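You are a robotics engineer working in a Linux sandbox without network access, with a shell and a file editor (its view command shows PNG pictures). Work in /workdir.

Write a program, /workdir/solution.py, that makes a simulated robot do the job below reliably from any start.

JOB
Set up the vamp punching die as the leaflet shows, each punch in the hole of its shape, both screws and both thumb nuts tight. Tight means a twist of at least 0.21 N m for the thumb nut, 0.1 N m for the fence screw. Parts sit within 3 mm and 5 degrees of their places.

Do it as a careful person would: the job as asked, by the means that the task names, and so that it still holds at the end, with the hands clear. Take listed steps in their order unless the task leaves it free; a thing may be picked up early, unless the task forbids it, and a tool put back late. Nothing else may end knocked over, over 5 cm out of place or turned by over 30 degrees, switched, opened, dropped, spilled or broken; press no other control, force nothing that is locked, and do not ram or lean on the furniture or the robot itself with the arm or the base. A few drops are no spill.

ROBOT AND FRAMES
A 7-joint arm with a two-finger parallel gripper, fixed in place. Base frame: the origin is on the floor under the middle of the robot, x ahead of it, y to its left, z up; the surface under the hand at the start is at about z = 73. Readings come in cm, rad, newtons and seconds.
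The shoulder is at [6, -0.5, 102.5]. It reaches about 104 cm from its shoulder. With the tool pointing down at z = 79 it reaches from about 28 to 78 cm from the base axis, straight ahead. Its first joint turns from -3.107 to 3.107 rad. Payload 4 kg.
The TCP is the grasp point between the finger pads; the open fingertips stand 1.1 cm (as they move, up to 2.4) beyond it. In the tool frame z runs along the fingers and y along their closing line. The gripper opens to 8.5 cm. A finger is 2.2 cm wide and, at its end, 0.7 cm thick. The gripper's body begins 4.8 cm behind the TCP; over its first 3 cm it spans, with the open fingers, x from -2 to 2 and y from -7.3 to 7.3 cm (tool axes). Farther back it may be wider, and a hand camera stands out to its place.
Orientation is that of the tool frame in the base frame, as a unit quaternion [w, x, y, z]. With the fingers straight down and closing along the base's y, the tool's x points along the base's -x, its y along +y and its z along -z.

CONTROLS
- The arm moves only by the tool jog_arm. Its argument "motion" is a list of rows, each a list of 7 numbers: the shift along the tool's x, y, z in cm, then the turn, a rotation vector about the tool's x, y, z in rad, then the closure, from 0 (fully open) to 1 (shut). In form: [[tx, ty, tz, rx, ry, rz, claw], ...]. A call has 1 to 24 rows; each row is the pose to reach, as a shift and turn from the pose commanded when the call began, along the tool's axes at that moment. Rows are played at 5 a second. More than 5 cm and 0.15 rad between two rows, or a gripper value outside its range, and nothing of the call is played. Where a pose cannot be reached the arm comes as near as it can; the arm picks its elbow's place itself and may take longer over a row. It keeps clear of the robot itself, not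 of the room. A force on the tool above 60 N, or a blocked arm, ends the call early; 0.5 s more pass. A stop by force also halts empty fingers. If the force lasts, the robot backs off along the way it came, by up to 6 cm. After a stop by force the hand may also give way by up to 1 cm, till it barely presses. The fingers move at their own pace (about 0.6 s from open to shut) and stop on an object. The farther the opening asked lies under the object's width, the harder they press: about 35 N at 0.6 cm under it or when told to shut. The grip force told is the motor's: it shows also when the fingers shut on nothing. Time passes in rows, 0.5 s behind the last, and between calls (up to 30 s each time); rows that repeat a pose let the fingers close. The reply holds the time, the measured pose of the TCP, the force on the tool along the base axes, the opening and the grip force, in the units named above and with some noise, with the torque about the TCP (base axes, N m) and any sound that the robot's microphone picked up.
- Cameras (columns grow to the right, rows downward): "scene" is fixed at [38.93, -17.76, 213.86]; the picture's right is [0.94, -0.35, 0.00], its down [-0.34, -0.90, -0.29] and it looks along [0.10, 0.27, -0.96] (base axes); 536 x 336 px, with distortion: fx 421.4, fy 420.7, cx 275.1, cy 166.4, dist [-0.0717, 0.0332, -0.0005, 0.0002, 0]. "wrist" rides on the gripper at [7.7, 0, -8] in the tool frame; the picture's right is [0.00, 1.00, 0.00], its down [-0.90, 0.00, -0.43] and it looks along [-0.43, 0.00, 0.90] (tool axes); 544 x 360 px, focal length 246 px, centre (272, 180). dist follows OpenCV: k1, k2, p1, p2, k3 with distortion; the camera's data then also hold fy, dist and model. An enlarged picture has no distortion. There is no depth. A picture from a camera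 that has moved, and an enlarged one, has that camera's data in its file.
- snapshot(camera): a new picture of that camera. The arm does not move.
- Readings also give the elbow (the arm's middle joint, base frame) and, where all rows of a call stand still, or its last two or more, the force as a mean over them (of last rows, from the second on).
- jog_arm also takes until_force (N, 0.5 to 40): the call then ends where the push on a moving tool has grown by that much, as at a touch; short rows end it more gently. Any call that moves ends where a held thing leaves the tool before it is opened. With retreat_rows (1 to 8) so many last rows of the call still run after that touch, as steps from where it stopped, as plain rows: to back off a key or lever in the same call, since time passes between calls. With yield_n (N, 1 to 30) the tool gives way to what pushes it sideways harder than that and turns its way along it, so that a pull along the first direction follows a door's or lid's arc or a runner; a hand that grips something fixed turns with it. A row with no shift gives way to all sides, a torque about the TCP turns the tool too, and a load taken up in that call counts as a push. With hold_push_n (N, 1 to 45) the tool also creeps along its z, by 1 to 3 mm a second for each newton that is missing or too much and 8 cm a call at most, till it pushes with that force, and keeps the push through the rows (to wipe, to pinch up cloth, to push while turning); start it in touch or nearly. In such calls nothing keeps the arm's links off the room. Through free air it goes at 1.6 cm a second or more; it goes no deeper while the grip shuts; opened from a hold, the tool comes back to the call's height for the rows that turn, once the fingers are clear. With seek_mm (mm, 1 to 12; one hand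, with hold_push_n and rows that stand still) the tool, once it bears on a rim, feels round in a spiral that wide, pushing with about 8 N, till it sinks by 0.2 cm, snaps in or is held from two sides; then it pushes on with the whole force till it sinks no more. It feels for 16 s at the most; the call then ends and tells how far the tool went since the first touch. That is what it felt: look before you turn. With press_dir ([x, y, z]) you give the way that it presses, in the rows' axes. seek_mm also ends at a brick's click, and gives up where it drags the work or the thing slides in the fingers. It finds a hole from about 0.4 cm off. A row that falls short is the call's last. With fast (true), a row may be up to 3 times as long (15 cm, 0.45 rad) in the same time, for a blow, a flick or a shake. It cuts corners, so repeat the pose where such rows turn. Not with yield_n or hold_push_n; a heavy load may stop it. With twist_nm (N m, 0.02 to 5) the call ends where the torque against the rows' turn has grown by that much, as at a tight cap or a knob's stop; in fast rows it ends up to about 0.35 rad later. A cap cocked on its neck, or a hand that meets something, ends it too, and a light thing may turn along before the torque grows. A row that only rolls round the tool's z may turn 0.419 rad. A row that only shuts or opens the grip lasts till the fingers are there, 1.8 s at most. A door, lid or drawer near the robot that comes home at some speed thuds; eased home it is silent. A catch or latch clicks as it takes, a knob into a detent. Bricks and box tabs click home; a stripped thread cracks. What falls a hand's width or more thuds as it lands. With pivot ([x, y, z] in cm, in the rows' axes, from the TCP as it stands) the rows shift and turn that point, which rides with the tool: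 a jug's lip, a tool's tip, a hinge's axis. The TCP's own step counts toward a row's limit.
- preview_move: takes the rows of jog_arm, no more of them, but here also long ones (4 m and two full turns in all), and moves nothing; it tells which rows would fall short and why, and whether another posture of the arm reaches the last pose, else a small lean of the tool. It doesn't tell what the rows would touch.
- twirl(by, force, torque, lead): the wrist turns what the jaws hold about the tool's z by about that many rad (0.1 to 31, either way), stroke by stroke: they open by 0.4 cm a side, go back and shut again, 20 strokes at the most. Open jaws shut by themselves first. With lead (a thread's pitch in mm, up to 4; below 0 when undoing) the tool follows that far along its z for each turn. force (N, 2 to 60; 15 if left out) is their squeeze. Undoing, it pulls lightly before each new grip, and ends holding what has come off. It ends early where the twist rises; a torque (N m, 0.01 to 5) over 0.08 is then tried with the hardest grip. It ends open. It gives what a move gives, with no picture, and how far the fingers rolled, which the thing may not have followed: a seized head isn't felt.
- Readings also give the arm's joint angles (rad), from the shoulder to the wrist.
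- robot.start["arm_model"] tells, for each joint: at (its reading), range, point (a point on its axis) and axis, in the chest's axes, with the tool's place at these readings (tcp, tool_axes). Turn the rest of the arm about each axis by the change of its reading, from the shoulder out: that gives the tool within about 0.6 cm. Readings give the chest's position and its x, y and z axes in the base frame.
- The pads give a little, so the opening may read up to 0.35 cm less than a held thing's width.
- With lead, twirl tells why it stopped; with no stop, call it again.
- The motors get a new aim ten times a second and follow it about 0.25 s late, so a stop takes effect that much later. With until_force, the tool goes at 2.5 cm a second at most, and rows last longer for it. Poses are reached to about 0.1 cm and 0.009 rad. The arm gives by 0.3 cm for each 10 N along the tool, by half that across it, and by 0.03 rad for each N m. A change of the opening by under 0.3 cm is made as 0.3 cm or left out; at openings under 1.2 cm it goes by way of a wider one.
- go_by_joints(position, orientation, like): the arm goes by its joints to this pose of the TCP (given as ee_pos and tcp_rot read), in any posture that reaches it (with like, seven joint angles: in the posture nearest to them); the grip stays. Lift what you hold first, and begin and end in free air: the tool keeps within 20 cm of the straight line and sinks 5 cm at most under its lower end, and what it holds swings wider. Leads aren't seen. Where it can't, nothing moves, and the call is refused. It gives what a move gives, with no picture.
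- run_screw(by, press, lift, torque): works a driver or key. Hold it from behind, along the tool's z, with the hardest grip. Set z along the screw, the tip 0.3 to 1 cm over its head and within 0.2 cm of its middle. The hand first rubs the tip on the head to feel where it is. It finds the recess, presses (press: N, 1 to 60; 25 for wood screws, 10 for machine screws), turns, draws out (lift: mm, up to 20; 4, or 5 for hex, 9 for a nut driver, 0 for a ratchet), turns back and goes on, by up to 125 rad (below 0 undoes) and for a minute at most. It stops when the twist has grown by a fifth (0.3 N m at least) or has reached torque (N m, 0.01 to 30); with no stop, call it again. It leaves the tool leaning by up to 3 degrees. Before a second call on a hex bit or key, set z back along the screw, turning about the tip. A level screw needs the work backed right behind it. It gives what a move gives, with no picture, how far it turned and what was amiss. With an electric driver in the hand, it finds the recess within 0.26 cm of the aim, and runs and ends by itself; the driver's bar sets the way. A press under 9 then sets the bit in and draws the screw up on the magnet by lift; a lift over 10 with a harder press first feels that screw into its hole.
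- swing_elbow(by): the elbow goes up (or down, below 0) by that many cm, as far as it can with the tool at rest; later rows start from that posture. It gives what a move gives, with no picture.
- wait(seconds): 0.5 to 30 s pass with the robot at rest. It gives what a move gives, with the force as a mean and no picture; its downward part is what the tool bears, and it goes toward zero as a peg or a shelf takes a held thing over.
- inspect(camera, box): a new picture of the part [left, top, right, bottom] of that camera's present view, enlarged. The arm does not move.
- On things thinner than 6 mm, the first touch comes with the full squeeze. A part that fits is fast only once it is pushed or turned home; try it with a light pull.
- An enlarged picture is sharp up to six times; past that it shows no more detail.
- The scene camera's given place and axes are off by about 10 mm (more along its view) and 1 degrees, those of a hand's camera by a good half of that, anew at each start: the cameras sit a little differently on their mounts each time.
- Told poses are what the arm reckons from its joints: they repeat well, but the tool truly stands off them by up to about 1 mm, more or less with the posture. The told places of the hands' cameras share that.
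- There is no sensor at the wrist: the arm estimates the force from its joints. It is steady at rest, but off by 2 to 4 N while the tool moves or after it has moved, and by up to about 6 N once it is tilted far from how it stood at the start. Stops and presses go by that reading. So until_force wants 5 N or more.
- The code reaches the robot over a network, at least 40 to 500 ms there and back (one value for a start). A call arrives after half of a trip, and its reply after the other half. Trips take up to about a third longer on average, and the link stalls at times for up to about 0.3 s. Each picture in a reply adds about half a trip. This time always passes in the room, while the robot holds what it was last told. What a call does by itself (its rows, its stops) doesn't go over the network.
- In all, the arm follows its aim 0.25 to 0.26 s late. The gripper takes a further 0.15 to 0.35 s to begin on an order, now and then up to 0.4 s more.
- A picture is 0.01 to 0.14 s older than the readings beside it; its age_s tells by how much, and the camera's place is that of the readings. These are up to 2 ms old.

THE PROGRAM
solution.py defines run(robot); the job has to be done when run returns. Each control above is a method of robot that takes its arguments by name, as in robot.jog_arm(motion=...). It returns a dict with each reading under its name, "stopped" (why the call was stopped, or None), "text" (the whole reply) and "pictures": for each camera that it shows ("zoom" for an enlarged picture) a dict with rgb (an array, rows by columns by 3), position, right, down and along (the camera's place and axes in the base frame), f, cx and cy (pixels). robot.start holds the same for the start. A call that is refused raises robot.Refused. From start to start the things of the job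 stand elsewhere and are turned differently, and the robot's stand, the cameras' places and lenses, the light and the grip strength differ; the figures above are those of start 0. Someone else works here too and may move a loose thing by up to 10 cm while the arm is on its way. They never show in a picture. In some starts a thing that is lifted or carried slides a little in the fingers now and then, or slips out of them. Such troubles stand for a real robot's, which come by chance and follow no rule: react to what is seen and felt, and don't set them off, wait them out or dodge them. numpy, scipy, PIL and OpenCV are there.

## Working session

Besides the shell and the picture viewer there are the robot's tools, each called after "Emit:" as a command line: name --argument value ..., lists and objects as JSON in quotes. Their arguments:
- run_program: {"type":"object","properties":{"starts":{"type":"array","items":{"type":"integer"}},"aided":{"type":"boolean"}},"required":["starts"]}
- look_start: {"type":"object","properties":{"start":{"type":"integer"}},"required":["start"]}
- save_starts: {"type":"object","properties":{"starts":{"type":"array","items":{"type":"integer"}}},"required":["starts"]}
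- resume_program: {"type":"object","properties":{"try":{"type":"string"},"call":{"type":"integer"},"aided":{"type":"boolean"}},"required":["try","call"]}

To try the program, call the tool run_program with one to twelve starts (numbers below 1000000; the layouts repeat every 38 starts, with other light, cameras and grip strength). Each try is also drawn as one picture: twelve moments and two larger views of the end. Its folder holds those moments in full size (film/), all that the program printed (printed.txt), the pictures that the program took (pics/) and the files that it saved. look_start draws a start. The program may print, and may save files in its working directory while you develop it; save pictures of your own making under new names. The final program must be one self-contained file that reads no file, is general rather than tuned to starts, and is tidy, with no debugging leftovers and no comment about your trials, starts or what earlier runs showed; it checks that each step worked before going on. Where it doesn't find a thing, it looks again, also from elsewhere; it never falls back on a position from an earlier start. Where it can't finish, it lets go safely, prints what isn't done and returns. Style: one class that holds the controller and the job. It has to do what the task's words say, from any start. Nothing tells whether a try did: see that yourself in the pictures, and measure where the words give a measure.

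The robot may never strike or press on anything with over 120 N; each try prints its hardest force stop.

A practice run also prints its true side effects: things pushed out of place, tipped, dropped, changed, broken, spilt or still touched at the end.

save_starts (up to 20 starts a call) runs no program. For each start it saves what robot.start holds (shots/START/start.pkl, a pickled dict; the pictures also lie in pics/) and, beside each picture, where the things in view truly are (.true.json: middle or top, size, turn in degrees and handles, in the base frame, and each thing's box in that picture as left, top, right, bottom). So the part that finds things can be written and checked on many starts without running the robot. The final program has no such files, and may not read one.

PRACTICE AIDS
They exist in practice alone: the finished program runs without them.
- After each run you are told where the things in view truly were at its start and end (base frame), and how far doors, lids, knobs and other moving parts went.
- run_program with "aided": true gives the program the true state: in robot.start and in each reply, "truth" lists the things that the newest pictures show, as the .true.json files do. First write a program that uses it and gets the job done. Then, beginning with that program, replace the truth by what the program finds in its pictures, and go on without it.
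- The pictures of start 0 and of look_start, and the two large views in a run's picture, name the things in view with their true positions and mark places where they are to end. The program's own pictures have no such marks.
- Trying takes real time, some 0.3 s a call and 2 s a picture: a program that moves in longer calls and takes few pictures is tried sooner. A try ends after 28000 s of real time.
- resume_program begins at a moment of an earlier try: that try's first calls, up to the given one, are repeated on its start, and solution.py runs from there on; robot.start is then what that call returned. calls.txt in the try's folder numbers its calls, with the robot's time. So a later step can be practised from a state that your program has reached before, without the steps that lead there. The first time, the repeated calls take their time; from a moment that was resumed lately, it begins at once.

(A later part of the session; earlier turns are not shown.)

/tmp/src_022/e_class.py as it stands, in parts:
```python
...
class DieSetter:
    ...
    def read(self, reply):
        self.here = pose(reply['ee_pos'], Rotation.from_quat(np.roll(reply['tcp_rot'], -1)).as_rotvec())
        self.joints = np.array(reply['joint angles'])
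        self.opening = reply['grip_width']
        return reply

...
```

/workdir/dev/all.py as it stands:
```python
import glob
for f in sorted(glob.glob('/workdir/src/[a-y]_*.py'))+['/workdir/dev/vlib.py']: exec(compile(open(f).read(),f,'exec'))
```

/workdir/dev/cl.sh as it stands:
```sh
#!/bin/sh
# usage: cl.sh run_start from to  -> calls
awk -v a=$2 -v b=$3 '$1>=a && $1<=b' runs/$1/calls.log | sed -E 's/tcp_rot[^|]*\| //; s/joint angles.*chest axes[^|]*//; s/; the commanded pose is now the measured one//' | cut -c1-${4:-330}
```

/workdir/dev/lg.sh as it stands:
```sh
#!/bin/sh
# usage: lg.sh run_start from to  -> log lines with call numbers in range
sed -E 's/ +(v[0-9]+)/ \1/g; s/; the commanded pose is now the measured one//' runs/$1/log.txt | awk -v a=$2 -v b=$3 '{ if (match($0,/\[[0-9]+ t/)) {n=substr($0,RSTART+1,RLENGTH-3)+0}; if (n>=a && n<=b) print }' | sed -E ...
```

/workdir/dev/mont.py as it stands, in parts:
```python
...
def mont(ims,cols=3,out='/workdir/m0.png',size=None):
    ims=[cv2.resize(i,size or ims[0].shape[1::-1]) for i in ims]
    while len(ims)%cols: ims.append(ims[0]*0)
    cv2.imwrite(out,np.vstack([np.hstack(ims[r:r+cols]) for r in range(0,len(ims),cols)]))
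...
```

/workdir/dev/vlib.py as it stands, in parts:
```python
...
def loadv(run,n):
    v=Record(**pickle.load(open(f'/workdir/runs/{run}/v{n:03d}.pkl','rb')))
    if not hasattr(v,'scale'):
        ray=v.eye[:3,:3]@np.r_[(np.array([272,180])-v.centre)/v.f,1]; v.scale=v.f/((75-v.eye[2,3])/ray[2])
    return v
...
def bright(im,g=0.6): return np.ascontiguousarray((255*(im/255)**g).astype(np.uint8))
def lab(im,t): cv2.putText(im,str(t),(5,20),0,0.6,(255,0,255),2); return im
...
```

```bash
cd /workdir; dev/cl.sh 022_start7 158 164 420; echo; dev/cl.sh 022_start11 177 181 420; echo; dev/cl.sh 022_start11 242 245 420; echo; dev/lg.sh 022_start4 0 420 200 | tail -n +14 | head -90
```

```text
159 jog_arm 6 {} time_s: 382.2 | ee_pos: [46.9, 25.66, 82.63] | force: [-1.7, 1.9, -0.2] | mean force: [-2.24, 2.07, -0.5] | moment: [-0.12, -0.15, 0.1] | grip_width: 1.84 | finger_force: 0.0 | 
160 jog_arm 9 {'until_force': 7} time_s: 385.1 | ee_pos: [46.89, 25.62, 79.67] | force: [-1.3, 1.3, 0.2] | mean force: [-1.4, 1.35, 0.12] | moment: [0.05, -0.16, 0.31] | grip_width: 1.84 | finger_force: 0.0 | 
161 twirl 0 {'by': 20, 'force': 15, 'lead': 1, 'torque': 0.17} time_s: 387.8 | ee_pos: [46.87, 25.66, 79.84] | force: [-2.7, 2.8, 0.0] | mean force: [-1.42, 1.25, 2.18] | moment: [-0.27, -0.3, 0.14] | grip_width: 0.0 | finger_force: 32.9 | | fingers rolled: 0.0 | strokes: 0 | stopped: the grip shut on nothing
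162 jog_arm 5 {} time_s: 389.6 | ee_pos: [46.88, 25.66, 82.34] | force: [-1.4, 1.6, -0.6] | mean force: [-1.46, 1.57, -0.68] | moment: [-0.18, -0.24, -0.02] | grip_width: 0.0 | finger_force: 33.0 | 
163 jog_arm 8 {} time_s: 392.1 | ee_pos: [44.68, 27.24, 91.54] | force: [-1.8, 1.1, 0.8] | mean force: [-1.81, 1.7, 0.11] | moment: [-0.12, -0.29, -0.03] | grip_width: 0.0 | finger_force: 33.3 | 

177 jog_arm 6 {} time_s: 427.8 | ee_pos: [46.8, 39.89, 82.63] | force: [-1.5, 0.2, -0.2] | mean force: [-1.43, 0.47, -0.57] | moment: [-0.21, -0.28, 0.06] | grip_width: 1.76 | finger_force: 0.0 | 
178 jog_arm 9 {'until_force': 7} time_s: 430.5 | ee_pos: [46.83, 39.9, 79.63] | force: [-0.8, 2.2, 0.8] | mean force: [-0.69, 2.17, 0.7] | moment: [-0.46, -0.14, 0.1] | grip_width: 1.76 | finger_force: 0.1 | 
179 twirl 0 {'by': 20, 'force': 15, 'lead': 1, 'torque': 0.17} time_s: 492.1 | ee_pos: [46.81, 39.93, 79.21] | force: [-1.3, -1.5, 0.9] | mean force: [-1.1, -1.42, 0.85] | moment: [-0.05, -0.19, 0.08] | grip_width: 1.72 | finger_force: 0.1 | | fingers rolled: 15.882 | strokes: 6
180 jog_arm 5 {} time_s: 493.6 | ee_pos: [46.81, 39.95, 81.73] | force: [-0.5, -0.1, -0.9] | mean force: [-0.78, -0.37, -0.58] | moment: [-0.11, -0.17, 0.04] | grip_width: 1.72 | finger_force: 0.1 | 
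181 swing_elbow 0 {'by': 30} time_s: 495.2 | ee_pos: [46.85, 39.96, 81.77] | force: [0.5, 0.9, 1.0] | moment: [-0.34, 0.09, 0.01] | grip_width: 1.72 | finger_force: 0.0 | 

242 jog_arm 6 {} time_s: 851.3 | ee_pos: [53.21, 33.59, 82.12] | force: [0.5, -0.7, 1.1] | mean force: [0.55, 0.58, 0.23] | moment: [-0.08, 0.03, 0.12] | grip_width: 1.91 | finger_force: 0.0 | 
243 jog_arm 9 {'until_force': 7} time_s: 854.0 | ee_pos: [53.23, 33.63, 79.08] | force: [0.7, 1.9, -0.4] | mean force: [0.63, 1.97, -0.3] | moment: [-0.45, -0.06, 0.12] | grip_width: 1.91 | finger_force: 0.0 | 
244 twirl 0 {'by': 20, 'force': 15, 'lead': 1, 'torque': 0.17} time_s: 900.4 | ee_pos: [53.19, 33.59, 78.95] | force: [-1.1, -0.6, -0.4] | mean force: [-1.14, -0.55, -0.37] | moment: [-0.15, -0.27, 0.07] | grip_width: 1.64 | finger_force: 0.0 | | fingers rolled: 5.777 | strokes: 6 | stopped: the twist at the wrist rose to the torque asked for
245 jog_arm 5 {} time_s: 902.0 | ee_pos: [53.23, 33.58, 81.48] | force: [-0.6, 1.2, -0.9] | mean force: [-0.64, 1.09, -0.78] | moment: [-0.29, -0.06, 0.03] | grip_width: 1.64 | finger_force: 0.2 | 

[55 t79] found round punch [0.748 0.613]
[55 t79] found bush [0.893 0.807]
[55 t79] found thumb nut [0.641 0.404 0.205]
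[55 t79] found screw [0.466 0.464 0.227 0.225 0.2   0.189 0.188 0.186 0.14 ]
[55 t79] ['fence[-0.80 -10.70 0.18 t0 h146.6]']
[55 t79] STATE s1 call 55
 v27 v28[59 t115] examine fence 0.66 [-0.76 -10.71 0.20 t1 h146.6] was [-0.80 -10.70 0.18 t0 h146.6]
[59 t115] plan fence [1.064] 1.7999999999999998 0.35 seat
 v29[61 t120] last look 0.7 [-0.029  0.029  0.   ] tool [-0.71 -10.74 2.74 t180 h146.5] [ 0.159  0.651 -0.251  1.829  0.241  0.691  1.223]
[64 t126] gripped -0.02 1.8 1.8 [ 0.024 -0.    -0.023]
 v30[68 t134] in hand [0. 0. 0.] [0. 0. 0.] 1.8
[69 t137] put 0.0 [-0.02 -3.70 4.31 t180 h-0.0] [ 0.646  0.819  0.445  1.625 -0.457  0.803 -0.791]
 v31 v32 v33 v34[77 t146] die 0.45 [-0.03 -0.00 0.00 t0 h-0.1]
[77 t146] examine fence 0.71 [0.08 -3.74 1.74 t0 h180.0] was [0.00 -3.70 1.60 t0 h180.0]
[77 t146] plan fence [1.052] 1.7999999999999998 0.35 seat
 v35[79 t152] last look 0.74 [-0.005  0.112  0.   ] tool [0.12 -3.77 4.34 t180 h0.0] [ 0.62   0.737  0.403  1.588 -0.342  0.89  -0.881]
[82 t158] gripped -0.03 1.8 1.8 [ 0.021 -0.    -0.033]
[84 t160] SETBACK the fence has slipped out
 .. v57[131 t222] die 0.42 [0.00 -0.01 0.00 t0 h-0.0]
[131 t222] found guide plate [0.684]
[131 t222] found rack [0.742]
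[131 t222] found strike plate [0.631]
[131 t222] found pad [0.738]
[131 t222] found fence [0.714]
[131 t222] found screw block [0.679]
[131 t222] found screwdriver [0.35]
[131 t222] found spring [0.97 0.97]
[131 t222] found large punch [0.816]
[131 t222] found slot punch [0.723 0.722]
[131 t222] found diamond punch [0.553 0.467]
[131 t222] found round punch [0.639 0.591]
[131 t222] found bush [0.849 0.772]
[131 t222] found thumb nut [0.657 0.442]
[131 t222] found screw [0.476 0.449 0.298 0.295 0.252 0.245 0.23  0.223 0.219 0.196 0.191]
[131 t222] ['fence[0.07 -3.66 1.71 t1 h0.1]']
[131 t222] STATE s2 call 131
 v58 v59 v60 v61[137 t256] die 0.42 [-0.04 0.00 0.00 t0 h-0.1]
[137 t256] examine fence 0.69 [0.10 -3.68 1.76 t0 h0.2] was [0.07 -3.66 1.71 t1 h0.1]
[137 t256] SEATED fence [0.05 -3.70 1.60 t0 h0.2]
[137 t256] STATE i0 call 137
 v62 v63[141 t263] examine screw 0.5 [-12.69 -0.81 0.34 t82 h-105.2] was [-12.72 -0.78 0.31 t82 h-103.8]
[141 t263] plan screw [3.191] 2.22 0.35 [19.39 -6.67 0.29 t82 h47.0]
 v64[144 t287] last look 0.47 [0.004 0.034 0.   ] tool [-12.99 -1.87 2.66 t180 h-17.3] [ 0.946  0.663  0.494  1.621 -0.365  0.953 -1.412]
[147 t295] gripped -0.01 2.23 2.22 [-0.003  0.    -0.006]
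 v65[151 t302] in hand [0. 0. 0.] [ 0.  0. -0.] 2.23
[152 t305] put 0.03 [20.20 -7.42 2.65 t180 h47.0] [ 0.117  0.958  0.166  1.283 -0.171  0.915  0.122]
 v66 v67[158 t313] examine screw 0.52 [11.34 2.77 0.40 t81 h13.9] was [11.28 2.80 0.37 t83 h13.9]
[158 t313] plan screw [0.388] 1.1 0.35 [25.48 -15.71 0.29 t82 h-141.4]
 v68[160 t335] last look 0.53 [-0.039  0.015 -0.   ] tool [13.18 3.22 2.68 t179 h13.7] [ 0.368  0.986  0.304  1.068 -0.267  1.112 -0.623]
[163 t341] gripped -0.01 1.04 1.1 [-0.04  -0.    -0.012]
 v69[167 t349] in hand [0. 0. 0.] [ 0. -0.  0.] 1.04
[168 t351] put 0.04 [24.27 -14.19 2.67 t179 h128.6] [-0.22   0.941 -0.216  1.347  0.215  0.874  1.408]
 v70 v71[175 t362] examine screw 0.55 [19.34 -6.76 0.37 t79 h-131.7] was [19.39 -6.67 0.29 t82 h-133.0]
[175 t362] plan screw [1.338] 1.1 0.35 seat
 v72[178 t379] last look 0.48 [0.021 0.084 0.   ] tool [21.86 -9.00 2.20 t116 h138.4] [-0.621  1.415 -0.592  0.82  -0.393  1.497  2.117]
[181 t385] gripped 0.01 1.04 1.1 [-0.018  0.    -0.022]
[184 t390] SETBACK the screw has slipped out
 .. v100[242 t464] die 0.46 [0.02 -0.00 0.00 t0 h-0.0]
[242 t464] fence 0.64 [0.06 -3.67 1.60 t0 h0.1]
[242 t464] found guide plate [0.689]
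[242 t464] found rack [0.749]
[242 t464] found strike plate [0.638]
[242 t464] found pad [0.719]
[242 t464] found screw block [0.687]
[242 t464] found screwdriver [0.409]
[242 t464] found spring [1.001 0.92 ]
[242 t464] found large punch [0.854]
[242 t464] found slot punch [0.71  0.672]
[242 t464] found diamond punch [0.499 0.48 ]
[242 t464] found round punch [0.695 0.553]
[242 t464] found bush [0.823 0.794]
[242 t464] found thumb nut [0.684 0.415]
[242 t464] found screw [0.502 0.481 0.29  0.226 0.216 0.212 0.211 0.197 0.194 0.193 0.186 0.178]
[242 t464] ['screw[19.64 -9.38 0.38 t83 h159.2]', 'screw[25.36 -15.67 0.34 t83 h126.6]']
[242 t464] STATE s3 call 242
 v101 v102[246 t500] examine screw 0.48 [19.61 -9.39 0.50 t81 h155.5] was [19.64 -9.38 0.38 t83 h159.2]
[246 t500] plan screw [1.426] 1.1 0.35 seat
 v103[249 t513] last look 0.41 [ 0.037 -0.027 -0.   ] tool [16.53 -8.13 2.54 t121 h-22.3] [ 0.965  1.182  0.744  1.518  0.456  0.824 -2.084]
[252 t519] gripped 0.05 1.08 1.1 [-0.04   0.     0.037]
 v104[257 t528] in hand [0. 0. 0.] [ 0. -0.  0.] 1.04
[258 t533] put -0.06 [-3.34 -2.58 5.56 t158 h45.0] [ 0.106  1.091 -0.59   1.127  0.332  1.393 -0.623]
 v105 v106 v107 v108[266 t542] die 0.45 [-0.06 -0.01 0.00 t0 h-0.0]
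[266 t542] fence 0.66 [0.06 -3.69 1.60 t0 h0.2]
[266 t542] examine screw 0.59 [-4.39 -3.70 1.60 t1 h-134.9] was [-4.44 -3.68 1.43 t0 h-135.0]
[266 t542] SEATED screw [-4.41 -3.68 1.60 t0 h-134.9]
[266 t542] STATE i1 call 266
 v109 v110[271 t552] examine screw 0.51 [25.44 -15.65 0.43 t82 h126.7] was [25.45 -15.65 0.34 t83 h126.6]
[271 t552] plan screw [1.85] 1.1 0.35 seat
 v111[274 t567] last look 0.49 [ 0.035 -0.069  0.   ] tool [23.32 -12.91 2.35 t121 h-52.2] [ 0.634  1.337  0.737  0.997  0.23   1.372 -2.035]
[277 t572] gripped 0.03 1.04 1.1 [-0.024 -0.     0.009]
```

View /workdir/runs/022_start4/film.png

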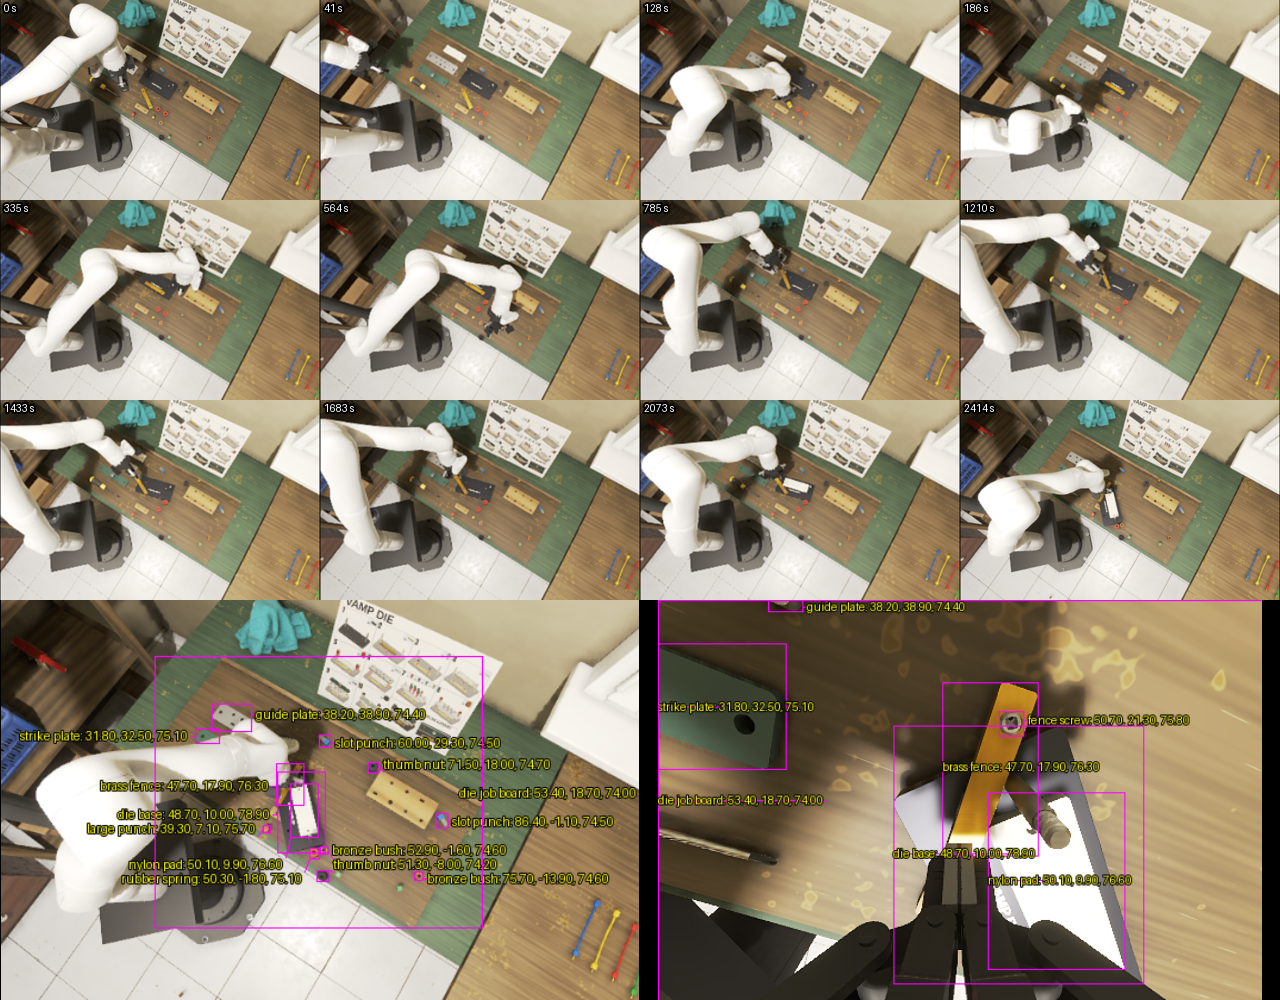

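```bash
cd /workdir; dev/lg.sh 022_start4 278 380 170 | grep -v "found\|STATE" | head -40; dev/cl.sh 022_start4 295 312 330 | grep -v "jog_arm . {} \|jog_arm .. {} " 
```

```text
 v112[282 t583] in hand [0. 0. 0.] [ 0. -0.  0.] 1.04
[283 t586] put 0.05 [5.68 -2.56 5.66 t158 h45.0] [ 0.049  1.168 -0.539  0.89   0.349  1.545 -0.457]
 v113 v114 v115 v116[292 t597] die 0.43 [-0.05 0.01 0.00 t0 h-0.0]
[292 t597] fence 0.62 [0.08 -3.70 1.60 t0 h0.2]
[292 t597] examine screw 0.7 [4.58 -3.72 1.76 t8 h44.6] was [4.56 -3.68 1.43 t0 h-135.0]
[292 t597] SEATED screw [4.61 -3.89 1.75 t0 h44.8]
[295 t608] twirl the grip shut on nothing 0.0 [ 0.04  -0.075  0.129] [ 0.078 -0.046  0.   ]
 v117 v118 v119 v120[302 t615] die 0.45 [-0.04 -0.00 0.00 t0 h-0.0]
[302 t615] fence 0.64 [0.16 -3.69 1.60 t0 h0.2]
[302 t615] examine screw 0.58 [-4.41 -3.70 1.59 t1 h0.1] was [-4.50 -3.70 1.73 t0 h0.0]
[302 t615] turned [-4.43 -3.68 1.59 t0 h0.1]
[305 t624] twirl the jaws are shut, and hold nothing 0.0 [0.005 0.002 0.182] [-0.056 -0.208  0.   ]
 v121 v122 v123 v124[312 t632] die 0.41 [0.55 -0.60 0.00 t0 h5.2]
[312 t632] fence 0.18 [0.10 -5.87 1.60 t0 h0.0]
[312 t632] examine screw 0.21 [4.40 -3.53 1.67 t40 h-51.7] was [4.50 -3.70 1.93 t0 h0.0]
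 v125 v126 v127 v128[318 t647] die 0.49 [0.59 -0.63 0.00 t0 h5.2]
[318 t647] fence 0.17 [0.08 -5.84 1.60 t0 h-0.2]
[318 t647] examine screw 0.14 [1.07 -1.89 2.77 t108 h175.4] was [4.50 -3.70 1.93 t0 h-0.0]
[318 t647] SETBACK the screw is not where it was
 .. v150[362 t712] die 0.46 [0.59 -0.61 0.00 t0 h5.2]
[362 t712] fence 0.13 [0.02 -5.90 1.60 t0 h-0.0]
[362 t712] ['screw[-4.43 -3.68 1.59 t0 h0.1]', 'screw?[-10.26 2.85 1.42 t34 h-151.1]']
 v151 v152 v153 v154[368 t746] die 0.41 [0.53 -0.60 0.00 t0 h5.2]
[368 t746] fence 0.21 [0.15 -5.89 1.60 t0 h0.1]
[368 t746] examine screw 0.57 [-11.23 2.20 0.03 t2 h39.4] was [-10.20 2.84 1.42 t34 h-151.1]
[368 t746] plan screw [0.273] 1.1 0.35 seat
 v155[370 t762] last look 0.2 [-0.017 -0.017 -0.   ] tool [-11.99 2.22 3.43 t180 h-5.6] [ 0.709  0.679  0.152  1.515 -0.115  0.956 -1.319]
[370 t762] SETBACK the screw has moved
 v156 v157[374 t768] die 0.44 [0.53 -0.61 0.00 t0 h5.2]
[374 t768] fence 0.19 [0.15 -5.88 1.60 t0 h0.1]
 v158 v159[378 t773] examine screw 0.56 [-10.73 2.10 0.03 t2 h39.4] was [-11.25 2.15 0.00 t0 h39.4]
[378 t773] plan screw [0.773] 1.1 0.35 seat
295 twirl 0 {'by': 20, 'force': 15, 'lead': 1, 'torque': 0.17} time_s: 607.7 | ee_pos: [50.36, 22.08, 79.84] | force: [-0.9, -0.5, 0.1] | mean force: [-1.11, 0.29, 1.13] | moment: [0.21, -0.22, -0.13] | grip_width: 0.0 | finger_force: 33.8 | | fingers rolled: 0.0 | strokes: 0 | stopped: the grip shut on nothing
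304 jog_arm 9 {'until_force': 7} time_s: 622.1 | ee_pos: [56.61, 15.79, 79.84] | force: [-0.9, -0.5, 0.5] | mean force: [-0.96, -0.5, 0.47] | moment: [0.11, -0.28, 0.03] | grip_width: 2.27 | finger_force: 0.1 | 
305 twirl 0 {'by': 20, 'force': 15, 'lead': 1, 'torque': 0.17} time_s: 624.4 | ee_pos: [56.68, 15.78, 80.04] | force: [-1.4, -1.4, -0.2] | mean force: [-1.26, -1.13, 0.08] | moment: [0.34, -0.28, -0.01] | grip_width: 0.0 | finger_force: 33.6 | | fingers rolled: 0.0 | strokes: 0 | stopped: the jaws are shut, and hold nothing
```

```bash
cd /workdir; export OPENBLAS_NUM_THREADS=1; dev/cl.sh 022_start4 303 310 260; python - <<'EOF'
exec(open('/workdir/dev/all.py').read())
ims=[lab(bright(np.ascontiguousarray(loadv('022_start4',n).rgb[:,:,::-1]),0.8),n) for n in (113,114,116,117,119,121,122,123,124)]
mont(ims,3,'/workdir/m0.png',None)
EOF
```

```text
303 jog_arm 9 {} time_s: 619.4 | ee_pos: [56.68, 15.72, 82.88] | force: [-1.5, 0.0, 0.2] | mean force: [-1.14, -0.35, 0.16] | moment: [0.11, -0.4, -0.01] | grip_width: 2.27 | finger_force: 0.1 | 
304 jog_arm 9 {'until_force': 7} time_s: 622.1 | ee_pos: [56.61, 15.79, 79.84] | force: [-0.9, -0.5, 0.5] | mean force: [-0.96, -0.5, 0.47] | moment: [0.11, -0.28, 0.03] | grip_width: 2.27 | finger_force: 0.1 | 
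305 twirl 0 {'by': 20, 'force': 15, 'lead': 1, 'torque': 0.17} time_s: 624.4 | ee_pos: [56.68, 15.78, 80.04] | force: [-1.4, -1.4, -0.2] | mean force: [-1.26, -1.13, 0.08] | moment: [0.34, -0.28, -0.01] | grip_width: 0.0 | finger_force: 33.6 | | fingers rolled
306 jog_arm 5 {} time_s: 626.0 | ee_pos: [56.66, 15.76, 82.59] | force: [-1.5, 0.4, 0.2] | mean force: [-1.48, 0.28, 0.26] | moment: [0.07, -0.29, -0.03] | grip_width: 0.0 | finger_force: 34.0 | 
307 jog_arm 9 {} time_s: 628.5 | ee_pos: [52.83, 13.86, 91.55] | force: [0.2, -0.8, -1.0] | mean force: [0.02, -0.55, -0.75] | moment: [0.1, -0.12, -0.13] | grip_width: 0.0 | finger_force: 33.9 | 
310 jog_arm 11 {} time_s: 631.6 | ee_pos: [48.13, 24.77, 91.46] | force: [-1.4, -1.2, 0.3] | mean force: [-1.32, -1.12, 0.62] | moment: [0.16, -0.15, 0.07] | grip_width: 0.0 | finger_force: 34.1 | 
```

View /workdir/m0.png

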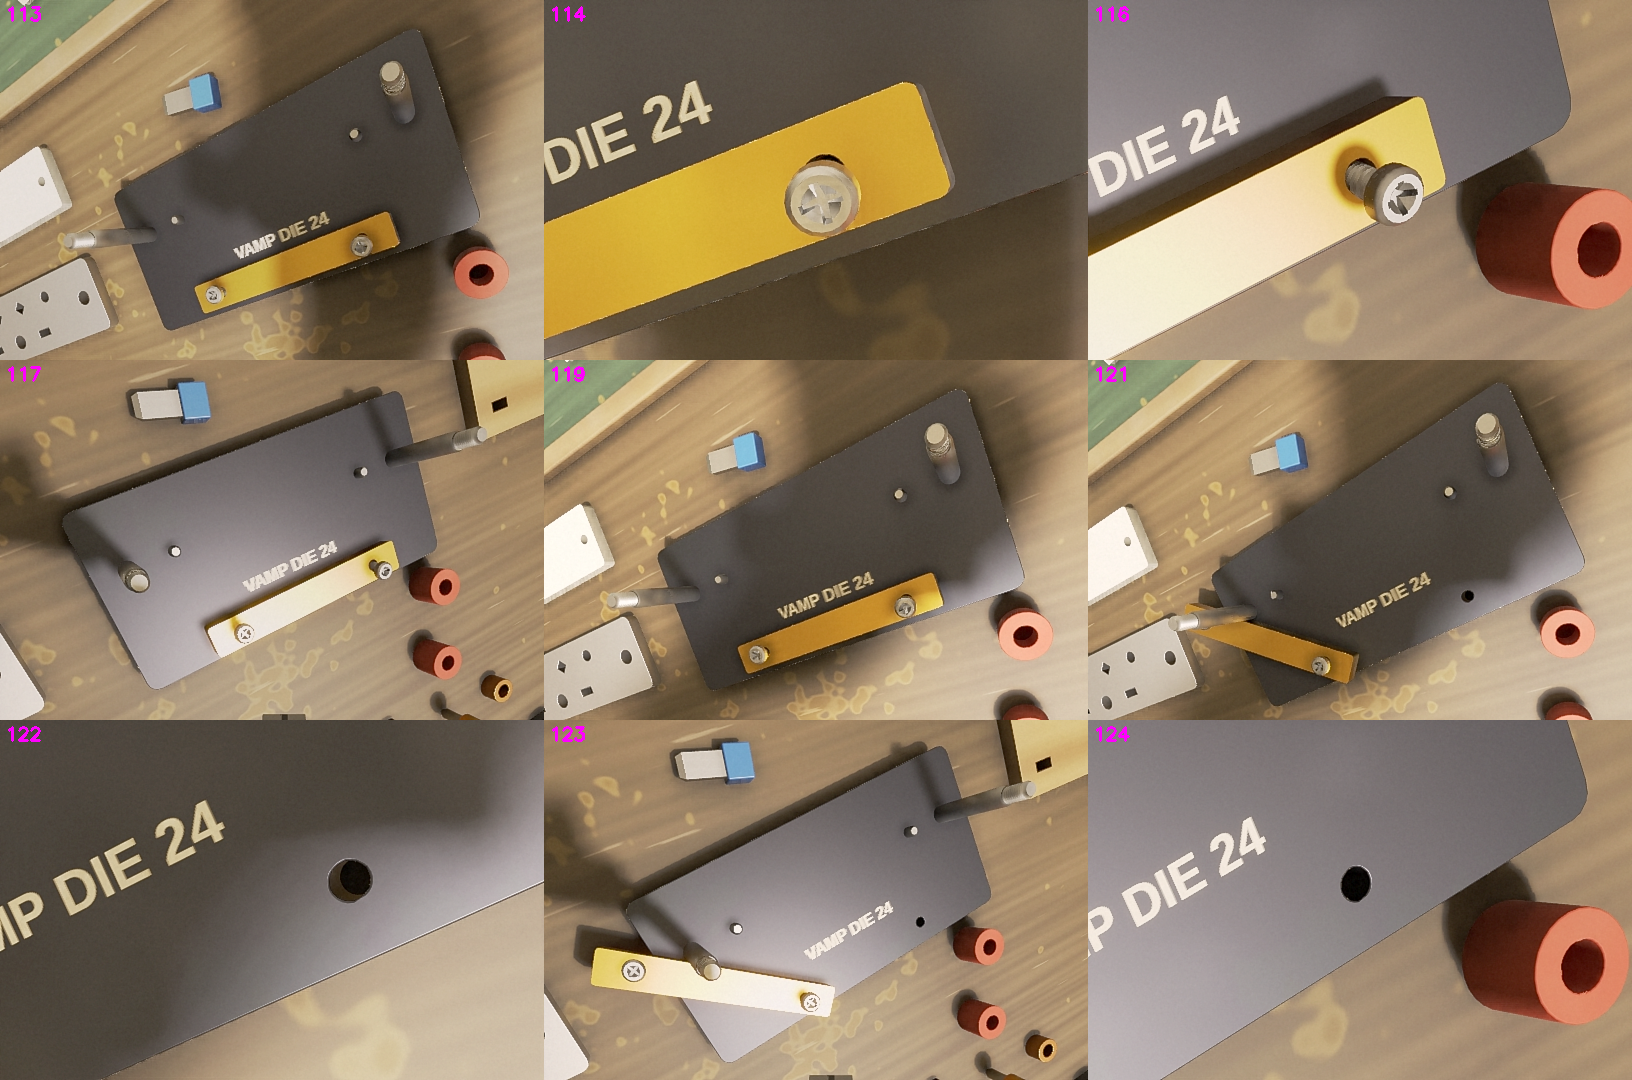

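```bash
cd /workdir; export OPENBLAS_NUM_THREADS=1; cat > dev/twirls.py <<'EOF'
import re,sys,numpy as np
R=sys.argv[1]; lead=sys.argv[2]
import glob
for d in sorted(glob.glob(f'/workdir/runs/{R}_start*'),key=lambda p:int(p.split('start')[1])):
    L=open(d+'/calls.log').read().split('\n'); log=open(d+'/log.txt').read()
    cal=re.search(r'calib.*?\[.*?\] \[.*?\] \[\s*\S+\s+\S+\s+(\S+?)\s*\]',log); out=[]
    for i,l in enumerate(L):
        if ' twirl ' in l and f"'lead': {lead}," in l:
            g=lambda l,k:[float(x) for x in re.search(k+r': \[(.*?)\]',l)[1].split(',')]
            a,b=g(L[i-1],'ee_pos'),g(l,'ee_pos'); st=re.search(r'stopped: (.*)',l); st=st[1] if st else ''
            tag='T' if 'torque asked' in st else 'x' if 'nothing' in st else 'H' if 'hard' in st else '?' if st else '+'
            out.append('%s%.2f>%.2f/%.0f/f%.0f'%(tag,a[2],b[2],float(re.search(r'rolled: (\S+)',l)[1]),g(l,'force')[2]))
    print(d.split('start')[1],cal[1],*out[:13])
EOF
python dev/twirls.py 022 1; python dev/twirls.py 022 1.25
```

```text
0 73.857 x79.68>79.85/3/f1 x79.65>79.99/0/f0 +79.59>79.30/16/f0 x79.64>80.01/0/f-0 x79.38>79.60/0/f2 +79.60>79.37/16/f-0 x79.64>79.64/0/f1 +79.35>79.03/16/f1 +79.32>79.07/16/f0 x79.15>79.41/0/f1 x79.11>79.46/1/f1 x79.11>79.31/4/f1 T79.27>79.02/1/f0
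2 72.304 x79.70>79.87/0/f2 +79.67>79.36/16/f2 x79.84>79.88/0/f2 x79.36>79.94/0/f-0 x79.68>79.88/0/f0 x79.33>79.37/14/f1 x79.93>79.94/0/f1 x79.39>79.40/0/f2 x79.67>79.87/0/f2 x79.16>79.48/0/f2 x79.90>79.91/0/f2 x79.18>79.41/0/f2
3 73.879 +79.63>79.30/16/f-2 +79.65>79.33/16/f1 +79.42>79.11/16/f1 +79.37>79.14/16/f-0 T79.15>79.06/7/f1 T79.12>79.04/6/f-0
4 73.737 x79.72>79.84/0/f0 x79.84>80.04/0/f-0 x79.67>79.84/0/f0
7 73.752 x79.67>79.84/0/f0 x79.67>79.83/0/f0 x79.70>79.85/0/f0 +79.64>79.44/12/f-1 x79.70>79.87/0/f0 x79.52>79.53/9/f2 x79.71>79.84/0/f1 x79.54>79.55/0/f0 x79.74>79.86/0/f1 x79.29>79.51/0/f1 x79.73>79.83/0/f-0 x79.26>79.47/2/f-0
9 73.778 x79.68>79.87/0/f1 x79.63>79.93/0/f1 x79.69>79.87/0/f1 +79.57>79.28/16/f1 x79.62>79.84/1/f0 +79.35>79.02/16/f1 x79.62>79.92/0/f1 T79.11>78.95/5/f1 x79.61>79.82/0/f0 x79.78>79.85/0/f1
10 73.857 x79.79>80.03/4/f1 +79.64>79.31/16/f1 x79.63>79.77/8/f1 +79.32>79.07/16/f3 x79.52>79.85/1/f1 x79.20>79.53/0/f1 +79.46>79.17/16/f1 x79.15>79.45/0/f2 H79.26>79.00/13/f0 x79.17>79.69/0/f5 +78.97>79.03/8/f1 x79.71>79.64/0/f2
11 73.836 +79.63>79.21/16/f1 +79.62>79.28/16/f-1 +79.38>79.00/16/f0 +79.41>79.02/16/f0 +79.11>78.95/16/f0 T79.08>78.95/6/f-0 T79.05>79.00/5/f1
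13 73.92 H79.76>79.75/11/f0 +79.67>79.39/16/f2 x79.52>79.65/7/f1 +79.45>79.17/13/f2 +79.35>79.06/16/f1 T79.21>79.01/9/f0 T79.18>79.04/3/f1
14 73.764
16 73.852 x79.67>79.96/0/f-0 x79.65>79.89/1/f0 x79.59>79.95/0/f-0 +79.60>79.38/16/f-1 x79.63>79.95/0/f-0 x79.33>79.44/8/f-1 x79.66>79.90/0/f-1 x79.40>79.37/5/f0 x79.65>79.78/6/f-1 T79.09>79.02/7/f-0 x79.56>79.80/0/f-1
19 73.789 x79.68>79.89/0/f2 +79.61>79.23/16/f0 x79.88>79.88/0/f0 x79.40>79.64/0/f1 x79.66>79.88/0/f0 x79.63>79.64/0/f2 x79.68>79.88/0/f0 x79.45>79.62/0/f0 x79.65>79.86/1/f0 x79.51>79.62/0/f1 x79.87>79.87/0/f1 x79.62>79.63/0/f1
0 73.857 +84.81>84.55/16/f1 +84.73>84.41/16/f0 +84.41>84.04/16/f1 +84.48>84.13/16/f2 T84.03>83.98/6/f0 T84.07>83.99/7/f0
2 72.304 +84.81>84.48/16/f1 +84.77>84.50/16/f1 +84.45>84.17/16/f1 +84.49>84.26/15/f1 T83.97>83.90/6/f-0 T84.22>84.15/7/f0 T84.17>84.17/0/f2
3 73.879
4 73.737
7 73.752 +84.78>84.43/16/f-0 +84.73>84.55/16/f2 +84.36>84.09/16/f-0 +84.49>84.24/16/f-0 T83.93>83.85/6/f-1 T84.26>84.21/6/f1
9 73.778 +84.72>84.35/16/f2 +84.75>84.43/16/f1 +84.35>84.02/16/f0 +84.49>84.27/16/f0 T84.00>83.91/5/f-1 T84.02>83.88/6/f0
10 73.857 +84.92>84.77/16/f1 +84.75>84.30/16/f1 +84.41>84.12/16/f0 +84.40>84.25/16/f1 T84.02>83.86/7/f0 T84.03>84.01/7/f0
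11 73.836 +84.73>84.36/16/f0 +84.69>84.30/16/f-0 +84.44>84.07/16/f0 +84.39>83.97/16/f0 T84.05>83.87/6/f1 T83.99>83.88/7/f-1
13 73.92 +84.92>84.62/16/f0 +84.78>84.53/16/f0 +84.53>84.19/16/f0 +84.45>84.17/16/f0 T84.15>84.06/5/f-0 T84.10>84.01/5/f0
14 73.764
16 73.852 +84.75>84.46/16/f-1 +84.80>84.53/16/f-1 +84.38>84.25/16/f-0 +84.37>84.16/16/f-0 T84.09>84.05/5/f-1 T84.04>84.02/6/f-1
19 73.789 +84.81>84.46/16/f-0 +84.80>84.54/16/f-0 +84.46>84.18/16/f0 +84.48>84.21/16/f0 T84.02>83.97/5/f1 T83.99>83.92/6/f0
```

```bash
cd /workdir; for s in 0 2 3 7 9 10 11 13 16 19; do echo "== $s: $(grep -a -c 'STATE s' runs/022_start$s/log.txt) surveys; $(tail -1 runs/022_start$s/log.txt | grep -o 'r[0-9]* c[0-9]*')"; grep -a "SETBACK" runs/022_start$s/log.txt | sed -E 's/^[ v0-9]*//; s/ t[0-9]+ r[0-9]+ c[0-9]+//; s/SETBACK //; s/; the commanded.*//; s/stopped in row [0-9]+: //' | cut -c1-70 | tr '\n' ';'; echo; done; dev/lg.sh 022_start14 0 400 150 | grep -v "found\|STATE\|last look\|in hand" | head -48
```

```text
== 0: 1 surveys; r5352 c296
[185] the held thing left the tool;[264] the held thing left the tool;
== 2: 2 surveys; r5048 c337
[180] the held thing left the tool;[221] the held thing left the tool;[229] the held thing left the tool;[257] the held thing left the tool;[544] the round punch does not go into its seat;[564] the round punch is not where it was;[758] the die is not where it was;[797] the die is not where it was;[818] the die is not where it was;
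== 3: 4 surveys; r4832 c406
[319] the guide plate has slipped out;[508] the large punch has slipped out;[690] the strike plate does not go into its seat;[694] the strike plate has slipped out;[750] the strike plate cannot be gripped;[766] the strike plate cannot be gripped;[776] the strike plate cannot be gripped;[786] the strike plate cannot be gripped;[796] the strike plate cannot be gripped;[806] the strike plate cannot be gripped;[816] the strike plate cannot be gripped;[826] the strike plate cannot be gripped;[836] the strike plate cannot be gripped;[846] the strike plate cannot be gripped;[856] the strike plate cannot be gripped;[867] the strike plate cannot be gripped;[877] the strike plate cannot be gripped;
== 7: 1 surveys; r4999 c324
[215] the held thing left the tool;[424] the fingers did not close on the slot punch;[801] the die is not where it was;
== 9: 8 surveys; r7056 c759
[67] the fence has slipped out;[211] the fence has slipped out;[285] the fence has slid in the fingers;[287] the fence has slipped out;[352] the fence does not go into its seat;[354] the fence has slipped out;[422] the fence has slipped out;[497] the fence does not go into its seat;[500] the fence has slipped out;[568] the fence has slipped out;[734] the held thing left the tool;
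== 10: 4 surveys; r6902 c423
[72] the fence is not where it was;[330] the held thing left the tool;[550] the slot punch has slipped out;[745] the bush has slipped out;
== 11: 1 surveys; r6258 c502

== 13: 6 surveys; r6790 c551
[139] the screw has slipped out;[367] the spring has moved;[375] the spring is not where it was;[590] the slot punch is not where it was;[799] the bush has slipped out;[960] the thumb nut has slipped out;
== 16: 4 surveys; r5682 c418
[156] the screw has slipped out;[289] the held thing left the tool;[376] the spring has moved;[703] the strike plate has slipped out;[800] the thumb nut has slipped out;
== 19: 2 surveys; r4888 c336
[171] the held thing left the tool;[202] the held thing left the tool;[250] the held thing left the tool;[258] the held thing left the tool;[453] the slot punch has slipped out;
 v0 v1 v2 v3 v4 v5 v6 v7[16 t36] calib 0.6040898690148808 0.47693703007410554 [ 0.028  0.092 -0.191] [ 0.001 -0.008  0.016] [56.148 28.54  73.764] [ 0
 v8[19 t42] leaflet 0.6538066102345278 [7.48 19.61 -0.70 t61 h-5.9]
[55 t99] ['fence[4.49 -12.06 0.30 t0 h18.7]']
 v27 v28[59 t136] examine fence 0.56 [4.51 -12.04 0.34 t0 h18.6] was [4.49 -12.06 0.30 t0 h18.7]
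[59 t136] plan fence [0.962] 1.7999999999999998 0.35 seat
[62 t143] SETBACK the fence has moved
 v30 v31[66 t150] die 0.37 [-0.05 0.00 0.00 t0 h-0.1]
 v32 v33[70 t157] examine fence 0.22 [4.82 -12.66 0.35 t0 h18.8] was [4.58 -12.04 0.34 t0 h18.7]
 v34 v35[74 t162] examine fence 0.23 [4.83 -12.68 0.33 t1 h18.7] was [4.58 -12.04 0.34 t0 h18.7]
[74 t162] SETBACK the fence is not where it was
 .. v57[119 t234] die 0.38 [-0.01 0.02 0.00 t0 h-0.1]
[119 t234] ['fence[10.73 -10.66 0.24 t0 h18.8]']
 v58 v59[123 t270] examine fence 0.57 [10.74 -10.66 0.26 t1 h18.7] was [10.73 -10.66 0.24 t0 h18.8]
[123 t270] plan fence [0.958] 1.7999999999999998 0.35 seat
[128 t282] gripped -0.0 1.79 1.8 [-0.021 -0.    -0.003]
[132 t290] put 0.28 [0.02 -3.70 4.21 t180 h-0.0] [ 0.677  0.848  0.312  1.496 -0.312  0.846 -1.042]
 v62 v63 v64 v65[140 t301] die 0.37 [-0.04 0.02 0.00 t0 h-0.0]
[140 t301] examine fence 0.61 [0.05 -3.68 1.88 t1 h-179.8] was [-0.00 -3.70 1.60 t0 h180.0]
[140 t301] plan fence [0.983] 1.7999999999999998 0.35 seat
[145 t315] gripped -0.0 1.79 1.8 [-0.041 -0.     0.   ]
[149 t322] put 0.28 [0.04 -3.70 4.21 t180 h-0.0] [ 0.637  0.84   0.241  1.499 -0.244  0.829 -1.094]
 v68 v69 v70 v71[157 t334] die 0.38 [-0.03 0.02 0.00 t0 h-0.1]
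[157 t334] examine fence 0.63 [-0.01 -3.69 1.81 t1 h-179.9] was [0.00 -3.70 1.60 t0 h180.0]
[157 t334] plan fence [0.983] 1.7999999999999998 0.35 seat
[162 t347] gripped -0.04 1.79 1.8 [ 0.024 -0.    -0.037]
[166 t354] put 0.22 [-0.02 -3.70 4.17 t180 h-0.0] [ 0.6    0.84   0.178  1.494 -0.182  0.824 -1.145]
 v74 v75 v76 v77[174 t366] die 0.38 [-0.03 -0.00 0.00 t0 h-0.1]
[174 t366] examine fence 0.61 [-0.02 -3.65 1.80 t1 h-179.9] was [0.00 -3.70 1.60 t0 h180.0]
[174 t366] SEATED fence [-0.09 -3.66 1.60 t0 h-180.0]
 v78 v79[178 t374] examine screw 0.48 [-6.87 -16.08 0.57 t81 h150.2] was [-6.94 -16.10 0.36 t81 h150.5]
[178 t374] plan screw [1.262] 1.1 0.35 seat
[185 t398] gripped 0.05 1.05 1.1 [-0.08  -0.     0.137]
[191 t412] put 0.8 [-3.22 -5.03 5.03 t120 h-45.0] [-0.131  1.026 -0.199  1.854 -1.337  0.929 -0.339]
[193 t419] sought [ 0.305  0.049 -0.159]
 v82 v83 v84 v85[202 t433] die 0.37 [-0.05 -0.01 0.00 t0 h-0.1]
[202 t433] fence 0.5 [-0.08 -3.44 1.60 t0 h177.3]
[202 t433] examine screw 0.43 [-4.69 -3.49 1.87 t7 h45.2] was [-4.59 -3.66 1.43 t0 h135.0]
[202 t433] SEATED screw [-4.65 -3.36 1.86 t0 h45.4]
 v86 v87 v88 v89[208 t448] die 0.36 [-0.04 0.01 0.00 t0 h-0.1]
[208 t448] examine fence 0.6 [-0.12 -3.43 1.88 t1 h177.3] was [-0.08 -3.44 1.60 t0 h177.3]
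[208 t448] plan fence [0.986] 1.7999999999999998 0.35 seat
[213 t462] gripped 0.01 1.79 1.8 [ 0.017 -0.     0.013]
[217 t471] put 0.26 [-0.02 -3.70 4.22 t180 h-0.0] [ 0.665  0.843  0.284  1.501 -0.276  0.833 -1.079]
 v92 v93 v94 v95[225 t483] die 0.37 [-0.02 0.02 0.00 t0 h0.0]
[225 t483] examine fence 0.67 [0.00 -3.74 1.82 t1 h179.6] was [-0.00 -3.70 1.60 t0 h180.0]
[225 t483] plan fence [0.984] 1.7999999999999998 0.35 seat
[230 t496] gripped 0.01 1.79 1.8 [-0.032 -0.     0.013]
[235 t508] put 0.24 [0.35 -3.70 4.30 t170 h-0.0] [ 0.469  0.873  0.12   1.419 -0.309  0.941 -0.983]
```

```bash
cd /workdir; dev/lg.sh 022_start9 0 640 165 | grep -v "found\|STATE\|die 0\|\] \['" | head -70
```

```text
 v0 v1 v2 v3 v4 v5 v6 v7[16 t31] calib 0.5753402133391271 0.4631189204746566 [-0.005 -0.197 -0.329] [ 0.002 -0.006  0.006] [45.581 32.199 73.778] [ 0.     0.    -0.7
 v8[18 t34] leaflet 0.6286840027707096 [2.77 20.73 -0.70 t61 h-7.5]
 v27 v28[60 t123] examine fence 0.66 [-3.42 9.98 0.12 t0 h170.7] was [-3.44 10.01 0.09 t0 h170.8]
[60 t123] plan fence [1.078] 1.7999999999999998 0.35 seat
 v29[62 t128] last look 0.56 [-0.001 -0.004  0.   ] tool [-3.42 9.98 2.74 t180 h170.7] [ 0.538  0.983 -0.475  1.161  0.442  1.098  1.161]
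[65 t134] gripped 0.06 1.8 1.8 [ 0.012 -0.     0.056]
[67 t137] SETBACK the fence has slipped out
 v52 v53[115 t231] examine fence 0.67 [-3.41 10.03 0.09 t0 h170.8] was [-3.39 10.04 0.08 t0 h170.8]
[115 t231] plan fence [1.078] 1.7999999999999998 0.35 seat
 v54[118 t237] last look 0.57 [ 0.018 -0.03   0.   ] tool [-3.41 10.03 2.74 t180 h170.8] [ 0.513  0.998 -0.536  1.155  0.501  1.114  1.127]
[121 t243] gripped 0.03 1.8 1.8 [0.022 0.    0.026]
 v55[125 t253] in hand [0. 0. 0.] [0. 0. 0.] 1.8
[126 t256] put -0.01 [-0.02 -3.70 4.36 t180 h-0.0] [ 0.773  0.73   0.155  1.754 -0.166  0.672 -1.314]
[134 t265] examine fence 0.66 [-0.01 -3.74 1.72 t3 h179.9] was [-0.00 -3.70 1.60 t0 h180.0]
[134 t265] SEATED fence [-0.01 -3.71 1.60 t0 h179.9]
 v60 v61[138 t272] examine screw 0.49 [-2.45 -7.81 0.27 t78 h40.7] was [-2.47 -7.81 0.29 t81 h41.2]
[138 t272] plan screw [3.164] 0.56 0.35 [38.55 -16.69 0.29 t82 h-140.9]
 v62[141 t300] last look 0.48 [-0.014  0.008  0.   ] tool [-2.24 -7.64 2.64 t176 h39.5] [ 1.114  0.632  0.522  1.948 -0.442  0.621 -0.421]
[144 t306] gripped -0.05 0.48 0.56 [-0.02  -0.    -0.052]
 v63[148 t314] in hand [0. 0. 0.] [ 0. -0.  0.] 0.44
[149 t317] put 0.05 [38.28 -16.36 2.61 t180 h129.1] [-0.122  0.885  0.003  1.447 -0.019  0.806  1.602]
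 v64 v65[155 t327] examine screw 0.49 [-8.50 -9.24 0.29 t82 h91.2] was [-8.44 -9.22 0.27 t81 h91.5]
[155 t327] plan screw [0.357] 1.1 0.35 [30.30 -9.11 0.29 t82 h48.5]
 v66[157 t347] last look 0.46 [ 0.011 -0.043  0.   ] tool [-8.59 -7.36 2.68 t179 h92.9] [ 0.883  0.611  0.03   1.885 -0.021  0.63  -0.012]
[160 t353] gripped -0.03 1.03 1.1 [ 0.077 -0.    -0.031]
 v67[164 t362] in hand [0. 0. 0.] [ 0. -0.  0.] 1.03
[165 t364] put 0.0 [31.67 -10.32 2.65 t179 h-41.5] [ 0.368  0.934  0.572  1.487 -0.576  0.895 -1.122]
 v68 v69[172 t375] examine screw 0.56 [30.37 -9.10 0.33 t79 h138.6] was [30.30 -9.11 0.29 t82 h138.5]
[172 t375] plan screw [1.451] 1.1 0.35 seat
 v70[175 t393] last look 0.51 [-0.023  0.045  0.   ] tool [32.82 -11.27 2.41 t123 h138.5] [-0.661  1.243 -0.559  1.148 -0.372  1.283  2.159]
[178 t399] gripped -0.02 1.03 1.1 [ 0.006 -0.    -0.029]
 v71[182 t409] in hand [0. 0. 0.] [ 0. -0.  0.] 1.03
[183 t412] put -0.02 [-5.08 -2.33 5.52 t158 h112.5] [ 0.84   0.956 -0.035  1.257  0.15   1.306  0.241]
[191 t422] fence 0.57 [0.08 -4.01 1.60 t0 h178.0]
[191 t422] examine screw 0.59 [-4.47 -3.70 1.52 t1 h-67.5] was [-4.51 -3.70 1.43 t0 h-67.5]
[191 t422] SEATED screw [-4.49 -3.70 1.52 t0 h-67.5]
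[197 t429] examine fence 0.66 [0.08 -4.10 1.71 t8 h178.0] was [0.08 -4.01 1.60 t0 h178.0]
[197 t429] plan fence [1.477] 1.7999999999999998 0.35 seat
 v80[200 t436] last look 0.6 [0.017 0.036 0.   ] tool [0.11 -3.72 4.42 t172 h-2.0] [ 0.929  0.747  0.417  1.578 -0.302  1.023 -1.236]
[203 t442] gripped 0.0 1.85 1.8 [ 0.051 -0.    -0.   ]
 v81[206 t446] in hand [ 0.206  0.    -0.133] [0.    0.209 0.   ] 1.85
[209 t451] put 2.4 [0.29 -3.70 4.20 t168 h-0.0] [ 0.682  0.726  0.236  1.7   -0.487  0.86  -0.932]
[211 t466] SETBACK the fence has slipped out
[277 t583] examine fence 0.66 [0.07 -3.42 1.72 t2 h4.5] was [0.09 -3.41 1.66 t1 h4.6]
[277 t583] plan fence [0.999] 1.7999999999999998 0.35 seat
 v114[279 t588] last look 0.65 [ 0.005  0.001 -0.   ] tool [0.07 -3.39 4.33 t180 h4.6] [ 0.853  0.656  0.258  1.721 -0.215  0.794 -1.234]
[282 t595] gripped -0.04 1.8 1.8 [-0.031  0.    -0.041]
 v115[285 t598] in hand [ 0.174  0.    -0.162] [0.    0.209 0.   ] 1.85
[285 t598] SETBACK the fence has slid in the fingers
[287 t601] SETBACK the fence has slipped out
[340 t698] examine fence 0.67 [0.10 -3.38 1.73 t1 h3.6] was [0.08 -3.37 1.67 t1 h3.6]
[340 t698] plan fence [0.975] 1.7999999999999998 0.35 seat
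 v142[342 t703] last look 0.66 [-0.    -0.018 -0.   ] tool [0.10 -3.36 4.34 t180 h3.6] [ 0.838  0.653  0.258  1.73  -0.22   0.782 -0.976]
[345 t709] gripped 0.06 1.8 1.8 [0.016 0.    0.059]
 v143[348 t713] in hand [0.193 0.    0.076] [0.    0.209 0.   ] 1.85
[351 t719] put 2.2 [0.37 -3.70 4.33 t168 h-0.0] [ 0.632  0.74   0.147  1.658 -0.37   0.894 -0.82 ]
[352 t736] sought [-0.673  0.026  2.502]
[352 t736] SETBACK the fence does not go into its seat
[354 t738] SETBACK the fence has slipped out
[409 t842] examine fence 0.63 [-0.12 -2.41 1.72 t2 h15.2] was [-0.11 -2.39 1.71 t0 h15.2]
[409 t842] plan fence [0.976] 1.7999999999999998 0.35 seat
 v170[411 t847] last look 0.65 [-0.009 -0.01  -0.   ] tool [-0.12 -2.40 4.33 t180 h15.2] [ 0.855  0.656  0.248  1.723 -0.211  0.791 -0.888]
[414 t853] gripped 0.05 1.8 1.8 [-0.016  0.     0.049]
 v171[417 t857] in hand [ 0.177  0.    -0.014] [0.    0.192 0.   ] 1.85
[420 t863] put 2.53 [0.35 -3.70 4.23 t169 h-0.0] [ 0.679  0.709  0.187  1.716 -0.407  0.848 -0.885]
[422 t874] SETBACK the fence has slipped out
[486 t986] examine fence 0.61 [0.02 -2.80 1.71 t1 h11.7] was [0.01 -2.82 1.67 t2 h11.8]
[486 t986] plan fence [0.974] 1.7999999999999998 0.35 seat
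 v204[488 t992] last look 0.63 [ 0.005 -0.011  0.   ] tool [0.01 -2.79 4.32 t180 h11.7] [ 0.834  0.651  0.236  1.724 -0.204  0.789 -0.897]
[491 t998] gripped -0.04 1.8 1.8 [-0.024 -0.    -0.038]
```

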